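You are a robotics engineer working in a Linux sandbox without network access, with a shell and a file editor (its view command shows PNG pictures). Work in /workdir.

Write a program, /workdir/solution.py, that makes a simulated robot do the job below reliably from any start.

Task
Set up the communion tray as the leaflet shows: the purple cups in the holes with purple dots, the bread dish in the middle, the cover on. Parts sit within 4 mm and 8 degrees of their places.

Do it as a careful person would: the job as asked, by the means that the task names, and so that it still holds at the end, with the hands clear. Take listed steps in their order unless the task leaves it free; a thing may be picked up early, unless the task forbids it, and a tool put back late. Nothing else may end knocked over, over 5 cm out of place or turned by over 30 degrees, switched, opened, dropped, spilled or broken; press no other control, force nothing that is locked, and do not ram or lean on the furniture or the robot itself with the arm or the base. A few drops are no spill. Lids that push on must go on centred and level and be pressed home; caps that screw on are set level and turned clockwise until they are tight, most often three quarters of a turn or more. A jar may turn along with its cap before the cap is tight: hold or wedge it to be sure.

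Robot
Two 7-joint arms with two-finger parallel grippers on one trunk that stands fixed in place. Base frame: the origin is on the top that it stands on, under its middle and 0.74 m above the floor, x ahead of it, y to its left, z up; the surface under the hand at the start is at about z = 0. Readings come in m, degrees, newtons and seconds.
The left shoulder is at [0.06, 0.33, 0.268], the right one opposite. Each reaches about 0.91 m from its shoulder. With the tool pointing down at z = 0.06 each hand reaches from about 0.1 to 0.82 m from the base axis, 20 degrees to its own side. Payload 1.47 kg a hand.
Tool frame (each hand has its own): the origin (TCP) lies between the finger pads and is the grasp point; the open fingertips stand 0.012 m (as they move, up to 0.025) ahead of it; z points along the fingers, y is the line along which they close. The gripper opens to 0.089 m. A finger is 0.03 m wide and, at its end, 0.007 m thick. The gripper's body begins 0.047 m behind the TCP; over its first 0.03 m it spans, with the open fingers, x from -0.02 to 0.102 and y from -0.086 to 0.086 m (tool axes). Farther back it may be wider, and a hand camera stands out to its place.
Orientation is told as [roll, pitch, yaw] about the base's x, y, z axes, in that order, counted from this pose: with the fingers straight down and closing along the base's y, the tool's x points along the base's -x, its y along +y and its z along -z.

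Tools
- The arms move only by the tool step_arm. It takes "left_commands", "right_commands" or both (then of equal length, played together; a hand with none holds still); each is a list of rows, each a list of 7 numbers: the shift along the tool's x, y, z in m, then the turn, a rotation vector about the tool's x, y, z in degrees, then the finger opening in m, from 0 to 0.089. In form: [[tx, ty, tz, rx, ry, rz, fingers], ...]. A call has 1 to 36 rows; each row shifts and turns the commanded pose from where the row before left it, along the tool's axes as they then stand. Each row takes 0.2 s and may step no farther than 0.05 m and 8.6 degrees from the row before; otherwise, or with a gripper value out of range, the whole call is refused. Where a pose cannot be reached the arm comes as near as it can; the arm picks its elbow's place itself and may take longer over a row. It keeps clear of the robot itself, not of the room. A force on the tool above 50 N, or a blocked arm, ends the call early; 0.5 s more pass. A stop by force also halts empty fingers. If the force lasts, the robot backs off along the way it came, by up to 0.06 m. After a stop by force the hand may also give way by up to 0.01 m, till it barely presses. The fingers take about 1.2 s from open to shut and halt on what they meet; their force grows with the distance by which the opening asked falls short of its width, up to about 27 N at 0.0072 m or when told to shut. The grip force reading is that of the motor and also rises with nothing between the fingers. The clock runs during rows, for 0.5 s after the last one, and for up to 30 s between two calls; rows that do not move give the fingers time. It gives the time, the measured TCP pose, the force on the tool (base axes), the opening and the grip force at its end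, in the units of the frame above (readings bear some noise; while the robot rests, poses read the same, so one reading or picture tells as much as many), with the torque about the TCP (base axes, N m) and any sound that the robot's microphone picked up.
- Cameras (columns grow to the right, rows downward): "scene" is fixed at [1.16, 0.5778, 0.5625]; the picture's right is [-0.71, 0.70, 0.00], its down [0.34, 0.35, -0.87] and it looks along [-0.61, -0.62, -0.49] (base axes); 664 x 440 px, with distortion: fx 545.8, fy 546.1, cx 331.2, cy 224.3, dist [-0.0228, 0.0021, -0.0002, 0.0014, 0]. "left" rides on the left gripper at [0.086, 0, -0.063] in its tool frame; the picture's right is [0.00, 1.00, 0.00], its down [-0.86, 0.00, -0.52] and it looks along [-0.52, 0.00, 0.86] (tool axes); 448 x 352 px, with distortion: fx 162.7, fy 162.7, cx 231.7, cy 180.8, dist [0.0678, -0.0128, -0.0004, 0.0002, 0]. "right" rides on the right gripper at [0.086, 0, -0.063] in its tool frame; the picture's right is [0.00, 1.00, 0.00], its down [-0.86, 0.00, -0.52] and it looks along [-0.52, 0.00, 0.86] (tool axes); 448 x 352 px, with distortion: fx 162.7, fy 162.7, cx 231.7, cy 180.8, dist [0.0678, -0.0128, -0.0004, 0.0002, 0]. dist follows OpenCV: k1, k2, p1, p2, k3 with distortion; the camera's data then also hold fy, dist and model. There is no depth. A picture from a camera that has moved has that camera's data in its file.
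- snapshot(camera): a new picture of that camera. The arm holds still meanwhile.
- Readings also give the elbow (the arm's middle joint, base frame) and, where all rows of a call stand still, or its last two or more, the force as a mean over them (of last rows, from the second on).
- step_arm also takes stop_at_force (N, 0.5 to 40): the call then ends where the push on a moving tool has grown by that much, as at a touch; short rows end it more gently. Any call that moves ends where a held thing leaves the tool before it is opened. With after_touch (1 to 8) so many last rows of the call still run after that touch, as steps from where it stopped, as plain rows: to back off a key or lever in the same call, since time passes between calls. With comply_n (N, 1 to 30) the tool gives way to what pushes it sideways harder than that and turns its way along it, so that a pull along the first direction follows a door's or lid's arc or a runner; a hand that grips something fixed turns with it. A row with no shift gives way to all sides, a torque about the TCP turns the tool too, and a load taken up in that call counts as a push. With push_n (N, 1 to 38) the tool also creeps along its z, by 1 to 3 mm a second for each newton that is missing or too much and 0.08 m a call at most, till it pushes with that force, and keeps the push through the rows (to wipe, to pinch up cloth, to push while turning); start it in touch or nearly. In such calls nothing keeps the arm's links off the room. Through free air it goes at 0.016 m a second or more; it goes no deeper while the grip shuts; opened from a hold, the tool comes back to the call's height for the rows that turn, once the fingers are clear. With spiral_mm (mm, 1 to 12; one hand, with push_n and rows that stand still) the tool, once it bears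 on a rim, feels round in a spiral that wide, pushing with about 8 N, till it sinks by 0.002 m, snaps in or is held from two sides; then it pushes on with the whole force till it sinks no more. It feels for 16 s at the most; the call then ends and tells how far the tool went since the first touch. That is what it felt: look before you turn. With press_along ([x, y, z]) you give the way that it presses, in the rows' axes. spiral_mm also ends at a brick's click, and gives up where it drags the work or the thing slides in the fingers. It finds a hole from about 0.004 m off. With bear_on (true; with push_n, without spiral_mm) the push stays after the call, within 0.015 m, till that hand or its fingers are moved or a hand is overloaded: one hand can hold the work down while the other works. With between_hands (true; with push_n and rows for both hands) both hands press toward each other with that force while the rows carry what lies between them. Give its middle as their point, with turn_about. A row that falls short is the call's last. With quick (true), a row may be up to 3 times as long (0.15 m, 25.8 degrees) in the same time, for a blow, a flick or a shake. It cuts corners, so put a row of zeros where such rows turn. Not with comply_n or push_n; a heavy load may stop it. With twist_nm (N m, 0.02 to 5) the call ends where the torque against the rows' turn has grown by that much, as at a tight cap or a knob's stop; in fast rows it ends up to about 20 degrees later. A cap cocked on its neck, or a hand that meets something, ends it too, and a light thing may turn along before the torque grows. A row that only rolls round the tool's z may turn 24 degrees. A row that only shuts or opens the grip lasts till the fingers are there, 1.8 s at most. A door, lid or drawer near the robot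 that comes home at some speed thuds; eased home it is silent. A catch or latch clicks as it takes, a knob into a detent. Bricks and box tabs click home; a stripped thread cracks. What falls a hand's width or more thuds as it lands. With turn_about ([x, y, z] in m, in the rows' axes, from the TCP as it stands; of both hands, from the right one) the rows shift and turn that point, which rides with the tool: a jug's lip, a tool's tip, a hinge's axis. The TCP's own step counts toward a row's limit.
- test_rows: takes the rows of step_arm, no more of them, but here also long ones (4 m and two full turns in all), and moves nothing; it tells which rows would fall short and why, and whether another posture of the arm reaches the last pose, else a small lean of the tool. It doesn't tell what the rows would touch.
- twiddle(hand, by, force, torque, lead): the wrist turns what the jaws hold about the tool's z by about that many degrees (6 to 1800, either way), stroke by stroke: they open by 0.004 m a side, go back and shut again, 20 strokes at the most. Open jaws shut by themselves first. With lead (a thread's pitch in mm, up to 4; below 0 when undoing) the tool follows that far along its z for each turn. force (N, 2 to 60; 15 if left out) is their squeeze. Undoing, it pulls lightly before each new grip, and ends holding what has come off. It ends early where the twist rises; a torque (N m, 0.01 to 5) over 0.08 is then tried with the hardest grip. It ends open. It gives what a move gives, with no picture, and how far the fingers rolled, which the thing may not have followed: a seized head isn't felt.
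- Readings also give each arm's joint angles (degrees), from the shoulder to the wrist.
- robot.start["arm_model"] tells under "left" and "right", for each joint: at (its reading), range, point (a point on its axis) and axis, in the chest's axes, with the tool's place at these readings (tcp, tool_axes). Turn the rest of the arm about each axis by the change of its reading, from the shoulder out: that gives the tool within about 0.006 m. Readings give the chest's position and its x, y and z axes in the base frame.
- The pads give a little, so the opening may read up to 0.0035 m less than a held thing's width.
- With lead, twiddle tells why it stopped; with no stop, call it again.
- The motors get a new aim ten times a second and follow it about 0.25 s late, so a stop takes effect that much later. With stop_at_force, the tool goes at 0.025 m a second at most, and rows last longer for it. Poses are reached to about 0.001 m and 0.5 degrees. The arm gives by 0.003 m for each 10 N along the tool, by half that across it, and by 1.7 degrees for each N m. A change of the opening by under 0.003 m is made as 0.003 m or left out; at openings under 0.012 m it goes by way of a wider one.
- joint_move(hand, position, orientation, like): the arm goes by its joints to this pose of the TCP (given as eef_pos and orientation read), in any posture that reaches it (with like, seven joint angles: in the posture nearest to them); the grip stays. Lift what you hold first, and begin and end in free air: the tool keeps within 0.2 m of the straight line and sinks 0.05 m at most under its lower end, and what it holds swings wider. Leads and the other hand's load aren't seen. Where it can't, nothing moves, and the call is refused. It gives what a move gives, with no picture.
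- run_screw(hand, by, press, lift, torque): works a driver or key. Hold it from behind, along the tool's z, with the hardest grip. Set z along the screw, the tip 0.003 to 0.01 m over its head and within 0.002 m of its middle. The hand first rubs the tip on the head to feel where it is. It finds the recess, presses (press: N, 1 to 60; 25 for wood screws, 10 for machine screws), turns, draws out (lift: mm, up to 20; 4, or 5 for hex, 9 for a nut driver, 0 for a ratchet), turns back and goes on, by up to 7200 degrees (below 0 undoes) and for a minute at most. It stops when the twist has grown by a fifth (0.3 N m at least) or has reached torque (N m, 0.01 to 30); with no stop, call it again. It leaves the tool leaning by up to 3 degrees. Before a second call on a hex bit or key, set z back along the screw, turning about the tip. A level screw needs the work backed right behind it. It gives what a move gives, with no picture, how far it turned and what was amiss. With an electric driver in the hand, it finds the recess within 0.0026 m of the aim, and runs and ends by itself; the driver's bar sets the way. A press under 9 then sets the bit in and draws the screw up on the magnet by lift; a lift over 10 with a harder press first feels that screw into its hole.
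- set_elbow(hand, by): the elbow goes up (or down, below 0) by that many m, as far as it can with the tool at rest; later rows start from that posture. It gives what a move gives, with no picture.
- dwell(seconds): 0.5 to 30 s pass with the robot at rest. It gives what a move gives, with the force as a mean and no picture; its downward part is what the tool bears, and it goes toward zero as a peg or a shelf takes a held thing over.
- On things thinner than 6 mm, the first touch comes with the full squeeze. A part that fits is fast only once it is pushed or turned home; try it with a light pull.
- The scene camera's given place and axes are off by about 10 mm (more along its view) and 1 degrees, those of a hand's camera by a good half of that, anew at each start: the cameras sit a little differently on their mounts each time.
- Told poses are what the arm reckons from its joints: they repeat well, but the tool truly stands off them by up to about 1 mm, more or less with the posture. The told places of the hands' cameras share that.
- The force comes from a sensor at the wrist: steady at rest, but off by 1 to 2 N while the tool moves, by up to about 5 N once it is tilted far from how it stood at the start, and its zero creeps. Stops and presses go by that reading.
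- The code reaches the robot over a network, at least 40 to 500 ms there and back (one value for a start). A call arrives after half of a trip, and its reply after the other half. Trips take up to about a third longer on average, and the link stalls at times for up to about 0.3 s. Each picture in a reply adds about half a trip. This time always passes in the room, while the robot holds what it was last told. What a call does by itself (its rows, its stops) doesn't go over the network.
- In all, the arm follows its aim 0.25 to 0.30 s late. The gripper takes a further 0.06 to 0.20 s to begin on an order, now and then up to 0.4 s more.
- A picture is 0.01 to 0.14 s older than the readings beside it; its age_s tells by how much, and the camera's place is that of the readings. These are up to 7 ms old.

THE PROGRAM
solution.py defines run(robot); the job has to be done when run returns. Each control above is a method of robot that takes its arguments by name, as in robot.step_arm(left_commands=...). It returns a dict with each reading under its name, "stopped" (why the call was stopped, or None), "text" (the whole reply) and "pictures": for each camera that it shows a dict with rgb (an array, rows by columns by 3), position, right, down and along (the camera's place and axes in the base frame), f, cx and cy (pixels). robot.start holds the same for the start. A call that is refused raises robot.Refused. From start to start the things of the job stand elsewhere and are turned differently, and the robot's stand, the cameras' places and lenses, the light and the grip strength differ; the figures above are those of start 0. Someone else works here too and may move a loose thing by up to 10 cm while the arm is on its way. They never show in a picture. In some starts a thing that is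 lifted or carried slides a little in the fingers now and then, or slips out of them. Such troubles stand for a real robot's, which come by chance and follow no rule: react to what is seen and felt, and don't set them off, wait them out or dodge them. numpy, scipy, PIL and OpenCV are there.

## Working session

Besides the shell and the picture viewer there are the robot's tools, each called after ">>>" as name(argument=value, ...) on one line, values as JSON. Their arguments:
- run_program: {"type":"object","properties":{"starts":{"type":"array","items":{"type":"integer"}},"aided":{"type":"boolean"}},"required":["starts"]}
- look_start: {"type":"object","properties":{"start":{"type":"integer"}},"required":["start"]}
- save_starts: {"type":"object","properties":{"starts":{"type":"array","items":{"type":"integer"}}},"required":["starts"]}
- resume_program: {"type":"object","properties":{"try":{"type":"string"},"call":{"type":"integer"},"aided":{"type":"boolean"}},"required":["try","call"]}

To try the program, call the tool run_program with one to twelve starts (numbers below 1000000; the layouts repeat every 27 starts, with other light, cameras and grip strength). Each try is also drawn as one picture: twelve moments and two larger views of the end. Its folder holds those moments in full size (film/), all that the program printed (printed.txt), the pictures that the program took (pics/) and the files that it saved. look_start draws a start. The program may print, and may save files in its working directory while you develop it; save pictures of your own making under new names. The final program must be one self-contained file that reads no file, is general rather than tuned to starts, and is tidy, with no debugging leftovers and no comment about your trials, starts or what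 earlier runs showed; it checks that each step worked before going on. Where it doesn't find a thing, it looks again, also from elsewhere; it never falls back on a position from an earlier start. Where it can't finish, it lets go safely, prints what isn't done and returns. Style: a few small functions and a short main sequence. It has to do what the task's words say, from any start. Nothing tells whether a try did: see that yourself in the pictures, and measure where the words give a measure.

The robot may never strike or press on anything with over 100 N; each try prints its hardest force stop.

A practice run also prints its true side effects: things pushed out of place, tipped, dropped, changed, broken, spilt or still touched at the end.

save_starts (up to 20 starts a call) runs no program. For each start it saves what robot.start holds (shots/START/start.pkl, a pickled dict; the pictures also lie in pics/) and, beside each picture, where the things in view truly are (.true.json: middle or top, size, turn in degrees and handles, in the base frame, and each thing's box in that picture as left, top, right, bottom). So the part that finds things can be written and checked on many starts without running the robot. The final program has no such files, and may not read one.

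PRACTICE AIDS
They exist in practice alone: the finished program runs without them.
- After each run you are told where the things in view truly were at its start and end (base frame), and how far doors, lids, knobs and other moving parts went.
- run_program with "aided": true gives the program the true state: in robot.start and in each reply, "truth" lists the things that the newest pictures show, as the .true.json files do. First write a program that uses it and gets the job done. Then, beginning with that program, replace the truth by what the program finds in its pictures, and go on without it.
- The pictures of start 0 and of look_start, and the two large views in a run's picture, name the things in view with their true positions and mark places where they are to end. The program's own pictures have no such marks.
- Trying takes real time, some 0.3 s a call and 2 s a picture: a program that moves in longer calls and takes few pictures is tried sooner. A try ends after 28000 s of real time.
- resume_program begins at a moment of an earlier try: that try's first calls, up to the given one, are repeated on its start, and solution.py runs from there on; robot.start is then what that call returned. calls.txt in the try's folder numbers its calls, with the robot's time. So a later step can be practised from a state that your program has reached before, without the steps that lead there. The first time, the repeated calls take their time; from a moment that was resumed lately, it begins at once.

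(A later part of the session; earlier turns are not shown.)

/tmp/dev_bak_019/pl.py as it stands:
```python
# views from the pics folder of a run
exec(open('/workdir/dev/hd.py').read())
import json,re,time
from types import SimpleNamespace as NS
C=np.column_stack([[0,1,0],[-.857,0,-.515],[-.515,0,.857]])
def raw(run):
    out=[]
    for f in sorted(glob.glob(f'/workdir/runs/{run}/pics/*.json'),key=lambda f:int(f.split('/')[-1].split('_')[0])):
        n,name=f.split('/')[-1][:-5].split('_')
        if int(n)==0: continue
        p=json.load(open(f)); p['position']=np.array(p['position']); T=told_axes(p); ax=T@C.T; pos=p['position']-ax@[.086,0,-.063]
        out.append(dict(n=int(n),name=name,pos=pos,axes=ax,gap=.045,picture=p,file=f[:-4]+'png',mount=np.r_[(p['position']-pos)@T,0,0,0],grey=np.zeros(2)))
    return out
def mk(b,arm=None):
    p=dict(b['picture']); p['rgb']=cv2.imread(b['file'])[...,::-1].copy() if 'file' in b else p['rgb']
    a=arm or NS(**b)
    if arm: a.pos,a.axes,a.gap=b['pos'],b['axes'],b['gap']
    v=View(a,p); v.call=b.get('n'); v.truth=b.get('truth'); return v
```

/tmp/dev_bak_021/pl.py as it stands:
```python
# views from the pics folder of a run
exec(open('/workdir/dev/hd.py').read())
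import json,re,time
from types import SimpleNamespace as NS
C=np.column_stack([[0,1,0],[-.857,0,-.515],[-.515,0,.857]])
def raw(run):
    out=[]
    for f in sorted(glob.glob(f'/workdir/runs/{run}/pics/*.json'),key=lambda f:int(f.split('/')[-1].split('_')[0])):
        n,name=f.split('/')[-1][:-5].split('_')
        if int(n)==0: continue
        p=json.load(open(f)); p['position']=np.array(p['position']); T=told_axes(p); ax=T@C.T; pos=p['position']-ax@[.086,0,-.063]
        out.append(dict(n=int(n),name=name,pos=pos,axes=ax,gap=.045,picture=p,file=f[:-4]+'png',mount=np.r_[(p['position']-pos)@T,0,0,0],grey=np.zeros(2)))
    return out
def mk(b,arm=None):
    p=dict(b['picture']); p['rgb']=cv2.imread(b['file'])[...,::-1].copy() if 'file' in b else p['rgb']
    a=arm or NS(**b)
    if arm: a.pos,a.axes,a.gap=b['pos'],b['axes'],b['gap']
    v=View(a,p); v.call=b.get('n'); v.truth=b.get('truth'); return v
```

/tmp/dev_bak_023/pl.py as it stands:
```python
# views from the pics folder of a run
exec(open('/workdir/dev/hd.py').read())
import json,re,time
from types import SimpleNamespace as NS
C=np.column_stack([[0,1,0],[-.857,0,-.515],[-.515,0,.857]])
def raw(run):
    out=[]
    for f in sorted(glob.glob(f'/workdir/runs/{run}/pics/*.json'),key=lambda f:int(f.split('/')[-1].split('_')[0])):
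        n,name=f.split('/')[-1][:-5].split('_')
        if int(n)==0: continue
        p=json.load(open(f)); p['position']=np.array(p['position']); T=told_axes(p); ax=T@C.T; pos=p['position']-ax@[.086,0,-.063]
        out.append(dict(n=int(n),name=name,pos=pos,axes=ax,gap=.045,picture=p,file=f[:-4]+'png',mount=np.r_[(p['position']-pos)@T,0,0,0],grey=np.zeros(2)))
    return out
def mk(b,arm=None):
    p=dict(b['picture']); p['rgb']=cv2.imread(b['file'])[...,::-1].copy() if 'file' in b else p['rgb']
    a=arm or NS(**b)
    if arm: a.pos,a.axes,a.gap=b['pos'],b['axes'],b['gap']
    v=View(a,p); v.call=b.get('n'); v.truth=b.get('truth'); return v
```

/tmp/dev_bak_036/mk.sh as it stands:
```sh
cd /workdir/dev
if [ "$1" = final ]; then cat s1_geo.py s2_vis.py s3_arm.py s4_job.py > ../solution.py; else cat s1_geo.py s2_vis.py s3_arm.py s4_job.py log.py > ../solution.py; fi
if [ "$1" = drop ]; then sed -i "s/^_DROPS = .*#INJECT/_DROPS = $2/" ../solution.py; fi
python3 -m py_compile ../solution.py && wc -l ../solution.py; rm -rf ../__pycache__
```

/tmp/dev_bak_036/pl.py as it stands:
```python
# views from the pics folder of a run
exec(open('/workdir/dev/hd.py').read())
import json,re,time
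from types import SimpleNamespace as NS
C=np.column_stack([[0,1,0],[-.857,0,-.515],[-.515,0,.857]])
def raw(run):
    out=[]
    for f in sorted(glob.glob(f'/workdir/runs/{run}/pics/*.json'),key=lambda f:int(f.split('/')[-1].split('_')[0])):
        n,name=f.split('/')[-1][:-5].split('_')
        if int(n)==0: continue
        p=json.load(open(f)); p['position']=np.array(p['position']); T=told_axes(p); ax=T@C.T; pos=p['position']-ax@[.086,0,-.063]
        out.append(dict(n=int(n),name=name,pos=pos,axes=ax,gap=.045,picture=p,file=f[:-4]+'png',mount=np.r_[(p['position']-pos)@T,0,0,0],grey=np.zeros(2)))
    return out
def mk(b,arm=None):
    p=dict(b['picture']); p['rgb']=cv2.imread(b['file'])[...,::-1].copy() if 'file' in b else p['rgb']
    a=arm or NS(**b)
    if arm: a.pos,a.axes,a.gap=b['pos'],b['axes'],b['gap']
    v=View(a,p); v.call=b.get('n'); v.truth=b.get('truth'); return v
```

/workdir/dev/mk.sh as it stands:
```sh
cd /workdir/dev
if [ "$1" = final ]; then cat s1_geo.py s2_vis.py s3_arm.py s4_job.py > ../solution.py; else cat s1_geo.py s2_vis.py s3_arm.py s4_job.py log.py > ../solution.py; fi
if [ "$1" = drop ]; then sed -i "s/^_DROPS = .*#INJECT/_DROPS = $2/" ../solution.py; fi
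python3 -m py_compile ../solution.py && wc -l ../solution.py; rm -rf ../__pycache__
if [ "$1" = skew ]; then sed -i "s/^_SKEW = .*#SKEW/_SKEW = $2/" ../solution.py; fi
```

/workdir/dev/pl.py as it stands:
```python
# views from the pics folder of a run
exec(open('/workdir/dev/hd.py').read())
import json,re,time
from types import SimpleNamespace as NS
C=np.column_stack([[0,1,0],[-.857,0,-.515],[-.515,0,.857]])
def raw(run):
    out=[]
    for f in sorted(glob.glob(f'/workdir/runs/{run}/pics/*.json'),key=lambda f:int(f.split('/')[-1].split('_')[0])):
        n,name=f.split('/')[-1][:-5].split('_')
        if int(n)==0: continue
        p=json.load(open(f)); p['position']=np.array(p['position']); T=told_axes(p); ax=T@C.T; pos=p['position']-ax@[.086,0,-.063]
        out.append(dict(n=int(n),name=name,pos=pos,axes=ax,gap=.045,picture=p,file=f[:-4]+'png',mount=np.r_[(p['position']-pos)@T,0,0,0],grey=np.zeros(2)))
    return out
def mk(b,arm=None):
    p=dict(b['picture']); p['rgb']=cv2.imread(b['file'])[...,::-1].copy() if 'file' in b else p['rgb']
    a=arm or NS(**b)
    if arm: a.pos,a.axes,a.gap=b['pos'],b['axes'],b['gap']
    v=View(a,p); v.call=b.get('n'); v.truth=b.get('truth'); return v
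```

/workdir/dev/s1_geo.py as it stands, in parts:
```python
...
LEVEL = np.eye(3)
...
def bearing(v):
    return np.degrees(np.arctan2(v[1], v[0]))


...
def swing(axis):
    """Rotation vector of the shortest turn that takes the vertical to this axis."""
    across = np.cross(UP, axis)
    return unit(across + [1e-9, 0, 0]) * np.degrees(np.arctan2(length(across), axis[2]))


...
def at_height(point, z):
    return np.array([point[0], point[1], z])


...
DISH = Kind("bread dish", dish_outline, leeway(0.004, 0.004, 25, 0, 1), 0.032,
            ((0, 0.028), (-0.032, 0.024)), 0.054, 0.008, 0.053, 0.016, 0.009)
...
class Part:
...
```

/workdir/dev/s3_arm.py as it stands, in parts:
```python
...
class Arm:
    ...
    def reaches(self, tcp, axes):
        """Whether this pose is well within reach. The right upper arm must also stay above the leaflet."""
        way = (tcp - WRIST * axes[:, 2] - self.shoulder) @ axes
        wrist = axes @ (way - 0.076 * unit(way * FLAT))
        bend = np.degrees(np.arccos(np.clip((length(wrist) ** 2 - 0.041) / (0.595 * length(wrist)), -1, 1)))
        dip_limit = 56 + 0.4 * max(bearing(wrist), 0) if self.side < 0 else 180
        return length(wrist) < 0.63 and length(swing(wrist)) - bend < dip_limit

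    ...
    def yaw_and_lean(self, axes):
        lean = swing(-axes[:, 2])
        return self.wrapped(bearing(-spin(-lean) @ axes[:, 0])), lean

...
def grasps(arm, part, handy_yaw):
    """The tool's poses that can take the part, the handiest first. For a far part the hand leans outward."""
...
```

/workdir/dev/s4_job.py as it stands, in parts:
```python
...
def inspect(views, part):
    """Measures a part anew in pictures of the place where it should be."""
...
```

```bash
cd /workdir; sh dev/mk.sh final; rm -rf /tmp/dev_bak_060; mkdir /tmp/dev_bak_060; cp dev/s[1-4]_*.py dev/log.py /tmp/dev_bak_060; cp solution.py /tmp/final_v3.py; cat dev/last.py
```

```text
1197 ../solution.py
# the last pictures of the open tray and of the covered tray, for unaided runs
exec(open('/workdir/dev/pl.py').read())
ims=[]
for run in sys.argv[1:]:
    R=raw(run); 
    # the last check of the tray: three pictures in a row with different yaws
    yaw=[bearing(-b['axes'][:,0])%360 for b in R]
    k=max(i for i in range(2,len(R)) if abs((yaw[i-1]-yaw[i-2])%360-70)<5 or abs((yaw[i-2]-yaw[i-1])%360-70)<5 if abs(abs(yaw[i]-yaw[i-1])-140)<6)
    c=np.mean([R[i]['pos']+.02*R[i]['axes'][:,0] for i in (k-2,k-1,k)],0)*FLAT+.03*UP
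    row=[]
    for i in (k-2,k-1,k,len(R)-1):
        v=mk(R[i]); u=np.round(v.project(c)).astype(int)
        im=np.pad(v.picture['rgb'][...,::-1],((100,100),(100,100),(0,0)))[u[1]+5:u[1]+195,u[0]+5:u[0]+195]
        im=cv2.resize(im,(340,340),interpolation=cv2.INTER_CUBIC).copy(); cv2.putText(im,run[4:]+' #'+str(R[i]['n']),(4,16),0,.5,(0,0,255),1); row.append(im)
    ims.append(np.hstack(row))
cv2.imwrite('/workdir/v/a.png',np.vstack(ims))
```

>>> run_program(starts=[2024,2019,1998,2001,2004,2007])

```text
start 2024: the program ran to its end; ended at 594 s after 459 calls; force stops 0; side effects: none; picture: runs/060_start2024/film.png
truly, at the start (base frame, m): communion tray middle [0.446, -0.035, 0.014], turned 3.0 degrees; cup insert middle [0.43, -0.4, 0.015], turned -93.0 degrees; communion cup middle [0.653, -0.26, 0.025], turned 92.0 degrees; communion cup middle [0.651, -0.193, 0.025], turned 92.0 degrees; communion cup middle [0.703, -0.32, 0.013], turned 123.0 degrees; communion cup middle [0.564, -0.281, 0.025], turned 3.0 degrees; communion cup middle [0.587, -0.195, 0.025], turned 92.0 degrees; communion cup middle [0.45, -0.249, 0.025], turned 87.0 degrees; communion cup middle [0.664, 0.351, 0.025], turned -90.0 degrees; communion cup middle [0.603, 0.375, 0.025], turned -73.0 degrees; communion cup middle [0.676, 0.162, 0.025], turned 83.0 degrees; communion cup middle [0.589, 0.149, 0.025], turned 93.0 degrees; communion cup middle [0.586, 0.216, 0.025], turned 93.0 degrees; communion cup middle [0.584, 0.318, 0.025], turned 139.0 degrees; bread dish middle [0.678, -0.44, 0.02], turned -82.0 degrees; tray cover middle [0.405, 0.328, 0.057], turned -105.0 degrees
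truly, at the end (base frame, m): communion tray middle [0.446, -0.035, 0.014], turned 3.0 degrees; tray cover middle [0.447, -0.034, 0.073], turned 90.0 degrees; drain board middle [0.514, -0.297, 0.003], turned 92.0 degrees; drain board middle [0.508, 0.246, 0.003], turned 93.0 degrees
The tray is set up.

start 2019: the program ran to its end; ended at 609 s after 439 calls; force stops 0; side effects: none; picture: runs/060_start2019/film.png
truly, at the start (base frame, m): communion tray middle [0.495, -0.025, 0.014], turned 171.0 degrees; cup insert middle [0.463, -0.298, 0.015], turned 90.0 degrees; communion cup middle [0.652, -0.322, 0.025], turned 148.0 degrees; communion cup middle [0.675, -0.24, 0.025], turned -176.0 degrees; communion cup middle [0.586, -0.466, 0.019], turned -76.0 degrees; communion cup middle [0.604, -0.38, 0.025], turned 5.0 degrees; communion cup middle [0.601, -0.198, 0.025], turned 90.0 degrees; communion cup middle [0.52, -0.429, 0.025], turned -47.0 degrees; communion cup middle [0.62, 0.345, 0.025], turned -80.0 degrees; communion cup middle [0.508, 0.157, 0.025], turned 48.0 degrees; communion cup middle [0.665, 0.205, 0.025], turned 90.0 degrees; communion cup middle [0.601, 0.138, 0.025], turned 90.0 degrees; communion cup middle [0.573, 0.212, 0.025], turned 109.0 degrees; communion cup middle [0.609, 0.296, 0.025], turned -92.0 degrees; bread dish middle [0.672, -0.43, 0.022], turned 87.0 degrees; tray cover middle [0.416, 0.303, 0.057], turned 91.0 degrees
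truly, at the end (base frame, m): communion tray middle [0.495, -0.025, 0.014], turned 171.0 degrees; tray cover middle [0.496, -0.026, 0.073], turned 90.0 degrees; drain board middle [0.525, -0.298, 0.003], turned 90.0 degrees; drain board middle [0.525, 0.238, 0.003], turned 90.0 degrees
The tray is set up.

start 1998: the program ran to its end; ended at 620 s after 459 calls; force stops 0; side effects: none; picture: runs/060_start1998/film.png
truly, at the start (base frame, m): communion tray middle [0.52, -0.025, 0.014], turned 172.0 degrees; cup insert middle [0.442, -0.394, 0.015], turned -49.0 degrees; communion cup middle [0.668, -0.259, 0.025], turned 90.0 degrees; communion cup middle [0.668, -0.192, 0.025], turned 90.0 degrees; communion cup middle [0.677, -0.345, 0.025], turned 89.0 degrees; communion cup middle [0.604, -0.325, 0.025], turned 90.0 degrees; communion cup middle [0.604, -0.192, 0.025], turned 90.0 degrees; communion cup middle [0.604, -0.259, 0.025], turned 90.0 degrees; communion cup middle [0.654, 0.314, 0.025], turned -92.0 degrees; communion cup middle [0.665, 0.138, 0.025], turned 90.0 degrees; communion cup middle [0.731, 0.224, 0.012], turned 84.0 degrees; communion cup middle [0.601, 0.138, 0.025], turned 90.0 degrees; communion cup middle [0.601, 0.205, 0.025], turned 90.0 degrees; communion cup middle [0.601, 0.271, 0.025], turned 90.0 degrees; bread dish middle [0.669, -0.439, 0.02], turned -75.0 degrees; tray cover middle [0.462, 0.238, 0.058], turned 90.0 degrees
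truly, at the end (base frame, m): communion tray middle [0.52, -0.025, 0.014], turned 172.0 degrees; tray cover middle [0.521, -0.025, 0.073], turned -90.0 degrees; drain board middle [0.528, -0.292, 0.003], turned 90.0 degrees; drain board middle [0.525, 0.238, 0.003], turned 90.0 degrees
The tray is set up.

start 2001: the program ran to its end; ended at 712 s after 458 calls; force stops 0; side effects: none; picture: runs/060_start2001/film.png
truly, at the start (base frame, m): communion tray middle [0.457, -0.077, 0.014], turned 166.0 degrees; cup insert middle [0.463, -0.348, 0.015], turned 90.0 degrees; communion cup middle [0.665, -0.315, 0.025], turned 90.0 degrees; communion cup middle [0.68, -0.429, 0.025], turned 177.0 degrees; communion cup middle [0.649, -0.511, 0.019], turned -91.0 degrees; communion cup middle [0.601, -0.381, 0.025], turned 90.0 degrees; communion cup middle [0.675, -0.249, 0.025], turned 45.0 degrees; communion cup middle [0.608, -0.331, 0.025], turned 143.0 degrees; communion cup middle [0.717, 0.122, 0.013], turned 88.0 degrees; communion cup middle [0.614, 0.293, 0.025], turned 109.0 degrees; communion cup middle [0.673, 0.252, 0.025], turned -155.0 degrees; communion cup middle [0.591, 0.105, 0.025], turned 93.0 degrees; communion cup middle [0.588, 0.172, 0.025], turned 93.0 degrees; communion cup middle [0.584, 0.238, 0.025], turned 93.0 degrees; bread dish middle [0.575, -0.514, 0.016], turned 24.0 degrees; tray cover middle [0.447, 0.198, 0.058], turned 93.0 degrees
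truly, at the end (base frame, m): communion tray middle [0.457, -0.077, 0.014], turned 166.0 degrees; tray cover middle [0.458, -0.077, 0.073], turned 90.0 degrees; drain board middle [0.525, -0.348, 0.003], turned 90.0 degrees; drain board middle [0.51, 0.201, 0.003], turned 93.0 degrees
The tray is set up.

start 2004: the program ran to its end; ended at 669 s after 441 calls; force stops 0; side effects: none; picture: runs/060_start2004/film.png
truly, at the start (base frame, m): communion tray middle [0.462, -0.041, 0.014], turned 88.0 degrees; cup insert middle [0.439, -0.269, 0.015], turned -92.0 degrees; communion cup middle [0.484, -0.464, 0.019], turned -12.0 degrees; communion cup middle [0.66, -0.196, 0.025], turned 89.0 degrees; communion cup middle [0.676, -0.279, 0.025], turned -156.0 degrees; communion cup middle [0.594, -0.328, 0.025], turned 89.0 degrees; communion cup middle [0.596, -0.195, 0.025], turned 89.0 degrees; communion cup middle [0.595, -0.262, 0.025], turned 89.0 degrees; communion cup middle [0.665, 0.283, 0.025], turned -96.0 degrees; communion cup middle [0.669, 0.161, 0.025], turned 40.0 degrees; communion cup middle [0.655, 0.211, 0.025], turned 93.0 degrees; communion cup middle [0.654, 0.361, 0.025], turned -2.0 degrees; communion cup middle [0.591, 0.208, 0.025], turned 93.0 degrees; communion cup middle [0.588, 0.26, 0.025], turned 6.0 degrees; bread dish middle [0.644, -0.441, 0.02], turned 12.0 degrees; tray cover middle [0.451, 0.233, 0.058], turned 93.0 degrees
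truly, at the end (base frame, m): communion tray middle [0.462, -0.041, 0.014], turned 88.0 degrees; tray cover middle [0.463, -0.042, 0.073], turned 90.0 degrees; drain board middle [0.519, -0.294, 0.003], turned 89.0 degrees; drain board middle [0.514, 0.237, 0.003], turned 93.0 degrees; brown carton left bottom flap middle [0.45, -0.51, -0.187], turned to 0.0 degrees (shut 90.0, open 0.0)
truly, parts that move: brown carton left bottom flap turns from 90 (shut) to 0 (open) degrees: 0 at the start, 0 to 0 on the way, 0 at the end
The tray is set up.

start 2007: the program ran to its end; ended at 734 s after 497 calls; force stops 0; side effects: none; picture: runs/060_start2007/film.png
truly, at the start (base frame, m): communion tray middle [0.449, -0.077, 0.014], turned 84.0 degrees; cup insert middle [0.443, -0.35, 0.015], turned -178.0 degrees; communion cup middle [0.581, -0.512, 0.019], turned -5.0 degrees; communion cup middle [0.681, -0.261, 0.025], turned -120.0 degrees; communion cup middle [0.657, -0.32, 0.025], turned 123.0 degrees; communion cup middle [0.601, -0.381, 0.025], turned 90.0 degrees; communion cup middle [0.601, -0.248, 0.025], turned 90.0 degrees; communion cup middle [0.601, -0.315, 0.025], turned 90.0 degrees; communion cup middle [0.687, 0.227, 0.025], turned -67.0 degrees; communion cup middle [0.665, 0.088, 0.025], turned 90.0 degrees; communion cup middle [0.68, 0.303, 0.025], turned -138.0 degrees; communion cup middle [0.601, 0.088, 0.025], turned 90.0 degrees; communion cup middle [0.615, 0.271, 0.025], turned 171.0 degrees; communion cup middle [0.601, 0.221, 0.025], turned 90.0 degrees; bread dish middle [0.655, -0.448, 0.022], turned 156.0 degrees; tray cover middle [0.462, 0.188, 0.058], turned 90.0 degrees
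truly, at the end (base frame, m): communion tray middle [0.449, -0.077, 0.014], turned 84.0 degrees; tray cover middle [0.45, -0.078, 0.073], turned 90.0 degrees; drain board middle [0.525, -0.348, 0.003], turned 90.0 degrees; drain board middle [0.525, 0.188, 0.003], turned 90.0 degrees
Not as planned: the cup is not where it was.
The tray is set up.
```

>>> run_program(starts=[2010,2013,2016,2022,1999,2005])

```text
start 2010: the program ran to its end; ended at 632 s after 453 calls; force stops 0; side effects: none; picture: runs/061_start2010/film.png
truly, at the start (base frame, m): communion tray middle [0.463, -0.05, 0.014], turned 81.0 degrees; cup insert middle [0.424, -0.282, 0.015], turned -2.0 degrees; communion cup middle [0.65, -0.305, 0.025], turned 86.0 degrees; communion cup middle [0.647, -0.235, 0.025], turned 142.0 degrees; communion cup middle [0.558, -0.452, 0.025], turned 124.0 degrees; communion cup middle [0.572, -0.392, 0.025], turned -93.0 degrees; communion cup middle [0.632, -0.394, 0.025], turned -178.0 degrees; communion cup middle [0.587, -0.3, 0.025], turned 86.0 degrees; communion cup middle [0.547, 0.18, 0.025], turned 4.0 degrees; communion cup middle [0.674, 0.152, 0.025], turned 90.0 degrees; communion cup middle [0.643, 0.349, 0.025], turned -46.0 degrees; communion cup middle [0.61, 0.152, 0.025], turned 90.0 degrees; communion cup middle [0.611, 0.219, 0.025], turned 90.0 degrees; communion cup middle [0.611, 0.285, 0.025], turned 90.0 degrees; bread dish middle [0.636, -0.455, 0.022], turned -158.0 degrees; tray cover middle [0.468, 0.333, 0.058], turned -180.0 degrees
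truly, at the end (base frame, m): communion tray middle [0.463, -0.05, 0.014], turned 81.0 degrees; tray cover middle [0.464, -0.048, 0.073], turned 90.0 degrees; drain board middle [0.508, -0.327, 0.003], turned 86.0 degrees; drain board middle [0.535, 0.252, 0.003], turned 90.0 degrees
The tray is set up.

start 2013: the program ran to its end; ended at 1218 s after 722 calls; force stops 0; side effects: none; picture: runs/061_start2013/film.png
truly, at the start (base frame, m): communion tray middle [0.535, -0.029, 0.014], turned 100.0 degrees; cup insert middle [0.412, -0.381, 0.015], turned -65.0 degrees; communion cup middle [0.724, -0.438, 0.013], turned -111.0 degrees; communion cup middle [0.684, -0.204, 0.025], turned -117.0 degrees; communion cup middle [0.665, -0.331, 0.025], turned 90.0 degrees; communion cup middle [0.59, -0.316, 0.025], turned -91.0 degrees; communion cup middle [0.601, -0.198, 0.025], turned 90.0 degrees; communion cup middle [0.601, -0.265, 0.025], turned 90.0 degrees; communion cup middle [0.671, 0.34, 0.025], turned 4.0 degrees; communion cup middle [0.68, 0.161, 0.025], turned -132.0 degrees; communion cup middle [0.66, 0.236, 0.025], turned -170.0 degrees; communion cup middle [0.594, 0.148, 0.025], turned 92.0 degrees; communion cup middle [0.592, 0.215, 0.025], turned 92.0 degrees; communion cup middle [0.589, 0.281, 0.025], turned 92.0 degrees; bread dish middle [0.63, -0.398, 0.022], turned 90.0 degrees; tray cover middle [0.452, 0.243, 0.058], turned 92.0 degrees
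truly, at the end (base frame, m): communion tray middle [0.535, -0.029, 0.014], turned 100.0 degrees; tray cover middle [0.535, -0.027, 0.073], turned 90.0 degrees; drain board middle [0.525, -0.298, 0.003], turned 90.0 degrees; drain board middle [0.514, 0.245, 0.003], turned 92.0 degrees
Not as planned: the cup is not where it was.
Not as planned: the cup is not between the fingers.
Not as planned: the cup is not where it was.
Not as planned: the cover is not between the fingers.
Not as planned: the cover is not between the fingers.
The tray is set up.

start 2016: the program ran to its end; ended at 1634 s after 1079 calls; force stops 0; side effects: none; picture: runs/061_start2016/film.png
truly, at the start (base frame, m): communion tray middle [0.486, -0.019, 0.014], turned 94.0 degrees; cup insert middle [0.479, -0.321, 0.015], turned -180.0 degrees; communion cup middle [0.665, -0.265, 0.025], turned 90.0 degrees; communion cup middle [0.615, -0.199, 0.025], turned -119.0 degrees; communion cup middle [0.73, -0.181, 0.012], turned 91.0 degrees; communion cup middle [0.601, -0.331, 0.025], turned 90.0 degrees; communion cup middle [0.61, -0.421, 0.025], turned -1.0 degrees; communion cup middle [0.601, -0.265, 0.025], turned 90.0 degrees; communion cup middle [0.495, 0.162, 0.025], turned -11.0 degrees; communion cup middle [0.65, 0.169, 0.025], turned 6.0 degrees; communion cup middle [0.68, 0.237, 0.025], turned 92.0 degrees; communion cup middle [0.7, 0.356, 0.025], turned -119.0 degrees; communion cup middle [0.601, 0.25, 0.025], turned 128.0 degrees; communion cup middle [0.601, 0.335, 0.025], turned 142.0 degrees; bread dish middle [0.701, -0.416, 0.02], turned 44.0 degrees; tray cover middle [0.45, 0.309, 0.058], turned -89.0 degrees
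truly, at the end (base frame, m): communion tray middle [0.486, -0.019, 0.014], turned 94.0 degrees; cup insert middle [0.486, -0.018, 0.027], turned -179.0 degrees; communion cup middle [0.487, -0.088, 0.023], turned 94.0 degrees; communion cup middle [0.451, -0.078, 0.023], turned -116.0 degrees; communion cup middle [0.547, -0.051, 0.023], turned 118.0 degrees; communion cup middle [0.415, -0.018, 0.023], turned 159.0 degrees; communion cup middle [0.425, -0.053, 0.023], turned 4.0 degrees; communion cup middle [0.521, -0.078, 0.023], turned 95.0 degrees; communion cup middle [0.485, 0.051, 0.023], turned -15.0 degrees; communion cup middle [0.519, 0.043, 0.023], turned 3.0 degrees; communion cup middle [0.546, 0.018, 0.023], turned 93.0 degrees; communion cup middle [0.554, -0.017, 0.023], turned -119.0 degrees; communion cup middle [0.45, 0.043, 0.023], turned 127.0 degrees; communion cup middle [0.426, 0.016, 0.023], turned 140.0 degrees; bread dish middle [0.701, -0.416, 0.02], turned 44.0 degrees; tray cover middle [0.45, 0.309, 0.058], turned -89.0 degrees
Not as planned: the insert is not where it was.
Not as planned: the cup is not between the fingers.
Not as planned: the cup is not where it was.
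Not as planned: the right arm was stopped.
Not as planned: the right arm was stopped.
Not as planned: the right arm was stopped.
Not as planned: the right arm was stopped.
Not as planned: the right arm was stopped.
Not as planned: the right arm was stopped.
Not as planned: the right arm was stopped.
Not as planned: the right arm was stopped.
Not as planned: the right arm was stopped.
Not as planned: the right arm was stopped.
Not done: the bread dish in the middle; the cover on

start 2022: the program ran to its end; ended at 989 s after 648 calls; force stops 0; side effects: none; picture: runs/061_start2022/film.png
truly, at the start (base frame, m): communion tray middle [0.491, -0.038, 0.014], turned 174.0 degrees; cup insert middle [0.441, -0.306, 0.015], turned 87.0 degrees; communion cup middle [0.705, -0.279, 0.013], turned 90.0 degrees; communion cup middle [0.472, -0.481, 0.013], turned 167.0 degrees; communion cup middle [0.574, -0.205, 0.025], turned 85.0 degrees; communion cup middle [0.577, -0.345, 0.025], turned 87.0 degrees; communion cup middle [0.651, -0.406, 0.025], turned -148.0 degrees; communion cup middle [0.576, -0.292, 0.025], turned -122.0 degrees; communion cup middle [0.587, 0.355, 0.025], turned 79.0 degrees; communion cup middle [0.667, 0.152, 0.025], turned 93.0 degrees; communion cup middle [0.679, 0.355, 0.025], turned 175.0 degrees; communion cup middle [0.516, 0.36, 0.025], turned 27.0 degrees; communion cup middle [0.599, 0.216, 0.025], turned 93.0 degrees; communion cup middle [0.596, 0.282, 0.025], turned 93.0 degrees; bread dish middle [0.587, -0.461, 0.02], turned 125.0 degrees; tray cover middle [0.446, 0.204, 0.058], turned -174.0 degrees
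truly, at the end (base frame, m): communion tray middle [0.491, -0.038, 0.014], turned 174.0 degrees; tray cover middle [0.49, -0.039, 0.073], turned 90.0 degrees; drain board middle [0.503, -0.309, 0.003], turned 87.0 degrees; drain board middle [0.521, 0.245, 0.003], turned 93.0 degrees
Not as planned: the bread dish is not where it was.
Not as planned: the cover is not between the fingers.
The cover does not sit right and is taken off again.
Not as planned: the cover is not between the fingers.
The tray is set up.

start 1999: the program ran to its end; ended at 665 s after 512 calls; force stops 0; side effects: none; picture: runs/061_start1999/film.png
truly, at the start (base frame, m): communion tray middle [0.529, -0.011, 0.014], turned 99.0 degrees; cup insert middle [0.463, -0.298, 0.015], turned 90.0 degrees; communion cup middle [0.665, -0.265, 0.025], turned 90.0 degrees; communion cup middle [0.689, -0.195, 0.025], turned -161.0 degrees; communion cup middle [0.61, -0.33, 0.025], turned 66.0 degrees; communion cup middle [0.529, -0.463, 0.013], turned -9.0 degrees; communion cup middle [0.601, -0.198, 0.025], turned 90.0 degrees; communion cup middle [0.601, -0.265, 0.025], turned 90.0 degrees; communion cup middle [0.666, 0.287, 0.025], turned 89.0 degrees; communion cup middle [0.64, 0.148, 0.025], turned 29.0 degrees; communion cup middle [0.662, 0.353, 0.025], turned -157.0 degrees; communion cup middle [0.669, 0.215, 0.025], turned -32.0 degrees; communion cup middle [0.601, 0.222, 0.025], turned 89.0 degrees; communion cup middle [0.602, 0.288, 0.025], turned 89.0 degrees; bread dish middle [0.644, -0.426, 0.022], turned -61.0 degrees; tray cover middle [0.426, 0.34, 0.057], turned 75.0 degrees
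truly, at the end (base frame, m): communion tray middle [0.529, -0.011, 0.014], turned 99.0 degrees; tray cover middle [0.529, -0.01, 0.073], turned -90.0 degrees; drain board middle [0.525, -0.298, 0.003], turned 90.0 degrees; drain board middle [0.526, 0.257, 0.003], turned 89.0 degrees
Not as planned: the cup is not where it was.
The tray is set up.

start 2005: the program ran to its end; ended at 867 s after 497 calls; force stops 0; side effects: none; picture: runs/061_start2005/film.png
truly, at the start (base frame, m): communion tray middle [0.539, -0.039, 0.014], turned 3.0 degrees; cup insert middle [0.45, -0.371, 0.015], turned 160.0 degrees; communion cup middle [0.665, -0.265, 0.025], turned 90.0 degrees; communion cup middle [0.665, -0.198, 0.025], turned 90.0 degrees; communion cup middle [0.682, -0.469, 0.019], turned -106.0 degrees; communion cup middle [0.601, -0.331, 0.025], turned 90.0 degrees; communion cup middle [0.58, -0.192, 0.025], turned -95.0 degrees; communion cup middle [0.601, -0.265, 0.025], turned 90.0 degrees; communion cup middle [0.559, 0.146, 0.025], turned 98.0 degrees; communion cup middle [0.668, 0.268, 0.025], turned 51.0 degrees; communion cup middle [0.596, 0.355, 0.025], turned 175.0 degrees; communion cup middle [0.61, 0.141, 0.025], turned 88.0 degrees; communion cup middle [0.612, 0.208, 0.025], turned 88.0 degrees; communion cup middle [0.615, 0.274, 0.025], turned 88.0 degrees; bread dish middle [0.663, -0.397, 0.022], turned -104.0 degrees; tray cover middle [0.446, 0.307, 0.058], turned 88.0 degrees
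truly, at the end (base frame, m): communion tray middle [0.539, -0.039, 0.014], turned 3.0 degrees; tray cover middle [0.541, -0.04, 0.073], turned -90.0 degrees; drain board middle [0.525, -0.298, 0.003], turned 90.0 degrees; drain board middle [0.538, 0.244, 0.003], turned 88.0 degrees
Not as planned: the cup is not where it was.
The tray is set up.
```

```bash
cd /workdir/runs/061_start2016; ls; ls film; wc -l calls.txt; head -3 calls.txt; grep -n -i "stop" calls.txt | head -40 | cut -c1-250
```

```text
calls.txt
film
film.png
pics
printed.txt
solution.py
00_0s.png
01_49s.png
02_93s.png
03_156s.png
04_255s.png
05_404s.png
06_557s.png
07_729s.png
08_898s.png
09_1117s.png
10_1375s.png
11_1634s.png
1079 calls.txt
1 5.2 s step_arm
2 7.4 s joint_move
3 12.8 s step_arm
```

View /workdir/runs/061_start2016/film.png

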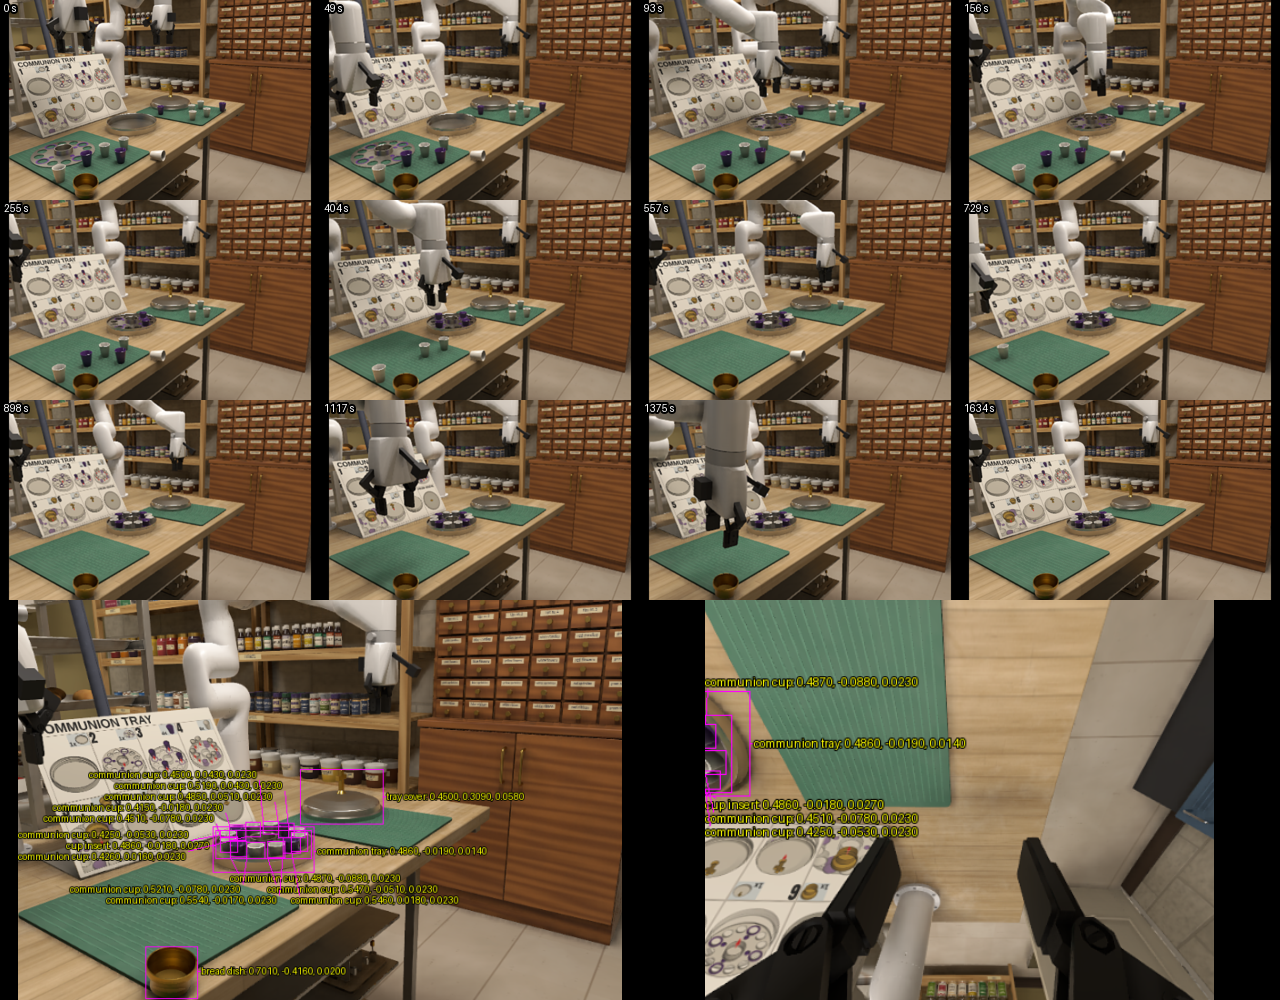

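```bash
cd /workdir; python3 - <<'E'
exec(open('/workdir/dev/pl.py').read())
R=raw('061_start2016'); calls=open('runs/061_start2016/calls.txt').read().split('\n')
snaps=[l for l in calls if 'snapshot' in l]
print(len(R),len(snaps))
for b,l in zip(R,snaps):
    t=float(l.split()[1])
    if 800<t<960: print(l,b['n'],b['name'],b['pos'].round(3),round(bearing(-b['axes'][:,0])),swing(-b['axes'][:,2]).round(0))
print('\n'.join(l for l in calls if l and 820<float(l.split()[1])<880))
E
```

```text
416 416
575 801.1 s snapshot 627 left [0.658 0.154 0.181] -180 [-0.  0.  0.]
577 803.2 s snapshot 629 left [0.677 0.324 0.18 ] -180 [0. 0. 0.]
579 805.7 s snapshot 631 left [0.55  0.293 0.181] 180 [-0.  0.  0.]
581 807.4 s snapshot 633 left [0.418 0.323 0.181] -180 [0. 0. 0.]
583 810.0 s snapshot 636 left [0.419 0.502 0.18 ] 180 [-0.  0.  0.]
585 811.7 s snapshot 638 left [0.549 0.484 0.181] -180 [-0.  0.  0.]
587 813.4 s snapshot 640 left [0.669 0.484 0.18 ] -180 [0. 0. 0.]
589 827.1 s snapshot 642 left [ 0.463 -0.019  0.2  ] 180 [0. 0. 0.]
591 828.4 s snapshot 644 left [ 0.465 -0.019  0.161] 180 [0. 0. 0.]
593 831.1 s snapshot 646 left [ 0.48  -0.038  0.16 ] -110 [-0.  0.  0.]
595 835.6 s snapshot 648 left [ 0.479 -0.001  0.16 ] 110 [ 0. -0.  0.]
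598 843.0 s snapshot 651 right [ 0.641 -0.455  0.162] 180 [-0. -0.  0.]
600 844.2 s snapshot 653 right [ 0.64  -0.374  0.161] -180 [-0. -0.  0.]
605 855.5 s snapshot 659 right [ 0.37  -0.103  0.181] 180 [-0.  0.  0.]
607 857.9 s snapshot 661 right [ 0.511 -0.085  0.179] 180 [0. 1. 0.]
609 859.4 s snapshot 663 right [ 0.61  -0.134  0.18 ] -180 [-0.  0.  0.]
611 862.1 s snapshot 665 right [ 0.632 -0.303  0.18 ] -180 [-0. -0.  0.]
613 864.5 s snapshot 667 right [ 0.501 -0.274  0.181] 180 [0. 0. 0.]
615 866.0 s snapshot 669 right [ 0.414 -0.301  0.181] -180 [-0.  0.  0.]
617 867.9 s snapshot 671 right [ 0.378 -0.489  0.181] -180 [-0.  1.  0.]
619 870.4 s snapshot 673 right [ 0.5   -0.465  0.181] 180 [-0.  0.  0.]
621 872.2 s snapshot 675 right [ 0.621 -0.464  0.18 ] 180 [ 0. -0.  0.]
624 885.7 s snapshot 678 left [0.37  0.097 0.182] -180 [-0.  0.  0.]
626 888.2 s snapshot 680 left [0.509 0.075 0.181] -180 [0. 0. 0.]
628 889.8 s snapshot 682 left [0.61  0.126 0.18 ] 180 [0. 0. 0.]
630 892.5 s snapshot 684 left [0.631 0.295 0.181] 180 [0. 0. 0.]
632 894.3 s snapshot 686 left [0.5   0.266 0.181] 180 [-1.  0.  0.]
634 895.8 s snapshot 688 left [0.413 0.291 0.181] 180 [-0.  0.  0.]
636 897.7 s snapshot 691 left [0.381 0.481 0.182] -180 [-0.  0.  0.]
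638 900.2 s snapshot 693 left [0.5   0.457 0.181] -180 [ 0. -0.  0.]
640 901.7 s snapshot 695 left [0.621 0.455 0.181] 180 [0. 0. 0.]
642 914.3 s snapshot 697 left [ 0.467 -0.019  0.201] -180 [0. 0. 0.]
644 916.9 s snapshot 699 left [ 0.466 -0.027  0.161] -160 [0. 0. 0.]
646 919.6 s snapshot 701 left [ 0.485 -0.04   0.161] -90 [ 0. -0.  0.]
648 924.0 s snapshot 703 left [ 0.473 -0.004  0.161] 130 [-0.  0.  0.]
651 931.5 s snapshot 706 right [ 0.64  -0.455  0.161] 180 [-0.  0.  0.]
653 933.2 s snapshot 708 right [ 0.641 -0.375  0.16 ] -180 [0. 0. 0.]
658 944.4 s snapshot 713 right [ 0.426 -0.117  0.18 ] -180 [0. 0. 0.]
660 947.0 s snapshot 716 right [ 0.565 -0.097  0.18 ] -180 [0. 0. 0.]
662 948.5 s snapshot 718 right [ 0.665 -0.148  0.181] -180 [0. 0. 0.]
664 950.5 s snapshot 720 right [ 0.684 -0.318  0.181] 180 [-0. -0.  0.]
666 952.3 s snapshot 722 right [ 0.555 -0.287  0.18 ] -180 [0. 0. 0.]
668 954.1 s snapshot 724 right [ 0.425 -0.317  0.18 ] -180 [-0.  0.  0.]
670 956.9 s snapshot 726 right [ 0.426 -0.497  0.18 ] -180 [-0.  0.  0.]
672 959.4 s snapshot 728 right [ 0.554 -0.479  0.181] 180 [-0.  0.  0.]
588 827.0 s step_arm
589 827.1 s snapshot
590 828.3 s step_arm
591 828.4 s snapshot
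592 831.0 s step_arm
593 831.1 s snapshot
594 835.4 s step_arm
595 835.6 s snapshot
596 841.0 s step_arm
597 842.9 s step_arm
598 843.0 s snapshot
599 844.1 s step_arm
600 844.2 s snapshot
601 848.5 s step_arm
602 851.6 s step_arm
603 852.6 s step_arm
604 855.3 s step_arm
605 855.5 s snapshot
606 857.8 s step_arm
607 857.9 s snapshot
608 859.3 s step_arm
609 859.4 s snapshot
610 861.9 s step_arm
611 862.1 s snapshot
612 864.4 s step_arm
613 864.5 s snapshot
614 865.9 s step_arm
615 866.0 s snapshot
616 867.8 s step_arm
617 867.9 s snapshot
618 870.2 s step_arm
619 870.4 s snapshot
620 872.0 s step_arm
621 872.2 s snapshot
```

```bash
cd /workdir; python3 - <<'E'
exec(open('/workdir/dev/pl.py').read())
R={b['n']:b for b in raw('061_start2016')}
V=[mk(R[651]),mk(R[653])]
p=inspect(V,Part(DISH,np.array([.701,-.416,.036]),LEVEL))
print(p.pos,p.tilt,swing(p.axis))
arm=Arm.__new__(Arm); arm.side=-1; arm.shoulder=np.array([.06,-.33,.268])
for tcp,ax in grasps(arm,p,-90)[:5]: print(tcp.round(3),arm.yaw_and_lean(ax),arm.reaches(tcp,ax),arm.reaches(at_height(tcp,.15),ax))
E
cat dev/probe2.py | head -30; grep -n "stopped" -r runs/0[0-5]*/log.txt | grep STOP | grep -v "left the tool" | sed 's/.*STOP//' | sort | uniq -c | sort -rn | head
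```

```text
[ 0.7115 -0.4095  0.0415] 13.706036197886029 [-0.2731 13.7033  0.    ]
[ 0.713 -0.409  0.049] (np.float64(-92.50000000537848), array([-0.6365, 10.7254,  0.    ])) False False
[ 0.713 -0.409  0.049] (np.float64(-85.00000000537848), array([-0.6365, 10.7254,  0.    ])) False False
[ 0.713 -0.409  0.049] (np.float64(-100.00000000537847), array([-0.6365, 10.7254,  0.    ])) False False
[ 0.713 -0.409  0.049] (np.float64(-77.50000000537848), array([-0.6365, 10.7254,  0.    ])) False False
[ 0.713 -0.409  0.049] (np.float64(-107.50000000537847), array([-0.6365, 10.7254,  0.    ])) False False
def run(robot):
    print({k: v for k, v in robot.start.items() if k in ('left_eef_pos', 'left_orientation', 'left_ft_force', 'left_finger_gap', 'stopped')})
    T = {}
    for cam in ('left', 'scene'):
        for o in robot.snapshot(camera=cam)['truth']: T[o['name'], tuple(o['centre'])] = o
    for o in T.values():
        if 'cover' in o['name'] or 'n tray' in o['name'] or ('n cup' in o['name'] and (o['tilt'] > 1 or abs(o['centre'][0] - .41) + abs(o['centre'][1] - .026) < .02)): print(o['name'], o['centre'], o.get('tilt'), o.get('yaw'), o.get('foot_top_z'))
      5  stopped in row 2 (right hand): the arm was blocked (upper arm on something outside); the commanded pose is now the measured one
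      2  stopped in row 9 (right hand): the arm was blocked (upper arm on something outside); the commanded pose is now the measured one
      1  stopped in row 8 (right hand): the arm was blocked (upper arm on something outside); the commanded pose is now the measured one
      1  stopped in row 11 (right hand): the arm was blocked; the commanded pose is now the measured one
```

```bash
cd /workdir; cat > solution.py <<'E'
def run(robot):
    print({k: v for k, v in robot.start.items() if k.startswith('right') or k in ('stopped',)})
    for o in robot.snapshot(camera='scene')['truth']:
        if 'dish' in o['name']: print(o)
E
```

```text
(no output)
```

>>> resume_program(try="061_start2016", call=601, aided=true)

```text
start 2016: the program ran to its end; ended at 849 s after 1 calls; force stops 0; side effects: communion leaflet is still touched; picture: runs/062_start2016/film.png
truly, at the start (base frame, m): communion tray middle [0.486, -0.019, 0.014], turned 94.0 degrees; cup insert middle [0.479, -0.321, 0.015], turned -180.0 degrees; communion cup middle [0.665, -0.265, 0.025], turned 90.0 degrees; communion cup middle [0.615, -0.199, 0.025], turned -119.0 degrees; communion cup middle [0.73, -0.181, 0.012], turned 91.0 degrees; communion cup middle [0.601, -0.331, 0.025], turned 90.0 degrees; communion cup middle [0.61, -0.421, 0.025], turned -1.0 degrees; communion cup middle [0.601, -0.265, 0.025], turned 90.0 degrees; communion cup middle [0.495, 0.162, 0.025], turned -11.0 degrees; communion cup middle [0.65, 0.169, 0.025], turned 6.0 degrees; communion cup middle [0.68, 0.237, 0.025], turned 92.0 degrees; communion cup middle [0.7, 0.356, 0.025], turned -119.0 degrees; communion cup middle [0.601, 0.25, 0.025], turned 128.0 degrees; communion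 cup middle [0.601, 0.335, 0.025], turned 142.0 degrees; bread dish middle [0.701, -0.416, 0.02], turned 44.0 degrees; tray cover middle [0.45, 0.309, 0.058], turned -89.0 degrees
truly, at the end (base frame, m): communion tray middle [0.486, -0.019, 0.014], turned 94.0 degrees; cup insert middle [0.486, -0.018, 0.027], turned -179.0 degrees; communion cup middle [0.487, -0.088, 0.023], turned 94.0 degrees; communion cup middle [0.451, -0.078, 0.023], turned -116.0 degrees; communion cup middle [0.547, -0.051, 0.023], turned 118.0 degrees; communion cup middle [0.415, -0.018, 0.023], turned 159.0 degrees; communion cup middle [0.425, -0.053, 0.023], turned 4.0 degrees; communion cup middle [0.521, -0.078, 0.023], turned 95.0 degrees; communion cup middle [0.485, 0.051, 0.023], turned -15.0 degrees; communion cup middle [0.519, 0.043, 0.023], turned 3.0 degrees; communion cup middle [0.546, 0.018, 0.023], turned 93.0 degrees; communion cup middle [0.554, -0.017, 0.023], turned -119.0 degrees; communion cup middle [0.45, 0.043, 0.023], turned 127.0 degrees; communion cup middle [0.426, 0.016, 0.023], turned 140.0 degrees; bread dish middle [0.701, -0.416, 0.02], turned 44.0 degrees; tray cover middle [0.45, 0.309, 0.058], turned -89.0 degrees
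{'stopped': 'stopped in row 13 (right hand): the arm was blocked (upper arm on something outside); the commanded pose is now the measured one', 'right_eef_pos': [0.7029, -0.4117, 0.1581], 'right_orientation': [-11.7, -2.4, -100.2], 'right_ft_force': [-1.4, 0.0, 0.9], 'right_torque': [0.02, -0.19, -0.04], 'right_finger_gap': 0.0696, 'right_finger_force': 0.0, 'right_joint angles': [-5.1, 57.1, -4.0, 40.6, 1.6, 94.2, -87.2], 'right_elbow': [0.3331, -0.3581, 0.383], "right joints allow a turn about the tool's z of": [270.0, -90.0]}
{'name': 'bread dish', 'centre': [0.701, -0.416, 0.02], 'size': [0.056, 0.056, 0.032], 'yaw': 44.0, 'tilt': 14, 'foot_top_z': [-0.004, 0.045]}
```

```bash
cd /workdir; cat > dev/under.py <<'E'
import numpy as np
def run(robot):
    T = {}
    print(robot.start['left_eef_pos'], robot.start['right_eef_pos'])
    for cam in ('left', 'right', 'scene'):
        for o in robot.snapshot(camera=cam)['truth']: T[o['name'], tuple(o['centre'])] = o
    T = list(T.values())
    cups = [o for o in T if 'n cup' in o['name']]
    print('cups', len(cups), 'tilts', [o['tilt'] for o in cups], 'z', sorted({o['centre'][2] for o in cups}))
    for o in T:
        if any(k in o['name'] for k in ('cover', 'dish', 'insert', 'n tray')): print(o['name'], o['centre'], o['tilt'], o['yaw'])
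    ins = [o for o in T if 'insert' in o['name']]
    if ins:
        H = [np.array(ins[0]['centre'][:2]) + .07 * np.array([np.cos(a), np.sin(a)]) for a in np.radians(ins[0]['yaw'] + 30 * np.arange(12))]
        print('off', [round(1000 * min(np.linalg.norm(h - o['centre'][:2]) for h in H), 1) for o in cups])
E
cp dev/under.py solution.py; tail -n 3 runs/061_start2022/calls.txt runs/061_start2013/calls.txt
```

```text
==> runs/061_start2022/calls.txt <==
646 984.2 s step_arm
647 984.4 s snapshot
648 989.3 s step_arm

==> runs/061_start2013/calls.txt <==
720 1213.7 s step_arm
721 1214.0 s snapshot
722 1218.3 s step_arm
```

>>> resume_program(try="061_start2022", call=647, aided=true)

```text
start 2022: the program ran to its end; ended at 986 s after 3 calls; force stops 0; side effects: none; picture: runs/063_start2022/film.png
truly, at the start (base frame, m): communion tray middle [0.491, -0.038, 0.014], turned 174.0 degrees; cup insert middle [0.441, -0.306, 0.015], turned 87.0 degrees; communion cup middle [0.705, -0.279, 0.013], turned 90.0 degrees; communion cup middle [0.472, -0.481, 0.013], turned 167.0 degrees; communion cup middle [0.574, -0.205, 0.025], turned 85.0 degrees; communion cup middle [0.577, -0.345, 0.025], turned 87.0 degrees; communion cup middle [0.651, -0.406, 0.025], turned -148.0 degrees; communion cup middle [0.576, -0.292, 0.025], turned -122.0 degrees; communion cup middle [0.587, 0.355, 0.025], turned 79.0 degrees; communion cup middle [0.667, 0.152, 0.025], turned 93.0 degrees; communion cup middle [0.679, 0.355, 0.025], turned 175.0 degrees; communion cup middle [0.516, 0.36, 0.025], turned 27.0 degrees; communion cup middle [0.599, 0.216, 0.025], turned 93.0 degrees; communion cup middle [0.596, 0.282, 0.025], turned 93.0 degrees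; bread dish middle [0.587, -0.461, 0.02], turned 125.0 degrees; tray cover middle [0.446, 0.204, 0.058], turned -174.0 degrees
truly, at the end (base frame, m): communion tray middle [0.491, -0.038, 0.014], turned 174.0 degrees; tray cover middle [0.49, -0.039, 0.073], turned 90.0 degrees; leaflet middle [0.216, -0.03, 0.133], turned 90.0 degrees; drain board middle [0.503, -0.309, 0.003], turned 87.0 degrees; drain board middle [0.521, 0.245, 0.003], turned 93.0 degrees
[0.4544, 0.0015, 0.1751] [0.4714, -0.4589, 0.2615]
cups 12 tilts [0, 0, 0, 0, 0, 0, 0, 0, 0, 0, 0, 0] z [0.023]
communion tray [0.491, -0.038, 0.014] 0 174.0
cup insert [0.491, -0.038, 0.027] 0 90.0
bread dish [0.492, -0.039, 0.037] 0 136.0
tray cover [0.49, -0.039, 0.073] 0 90.0
off [np.float64(1.0), np.float64(1.1), np.float64(1.7), np.float64(1.0), np.float64(1.2), np.float64(1.1), np.float64(1.0), np.float64(0.4), np.float64(1.9), np.float64(2.0), np.float64(1.1), np.float64(0.6)]
```

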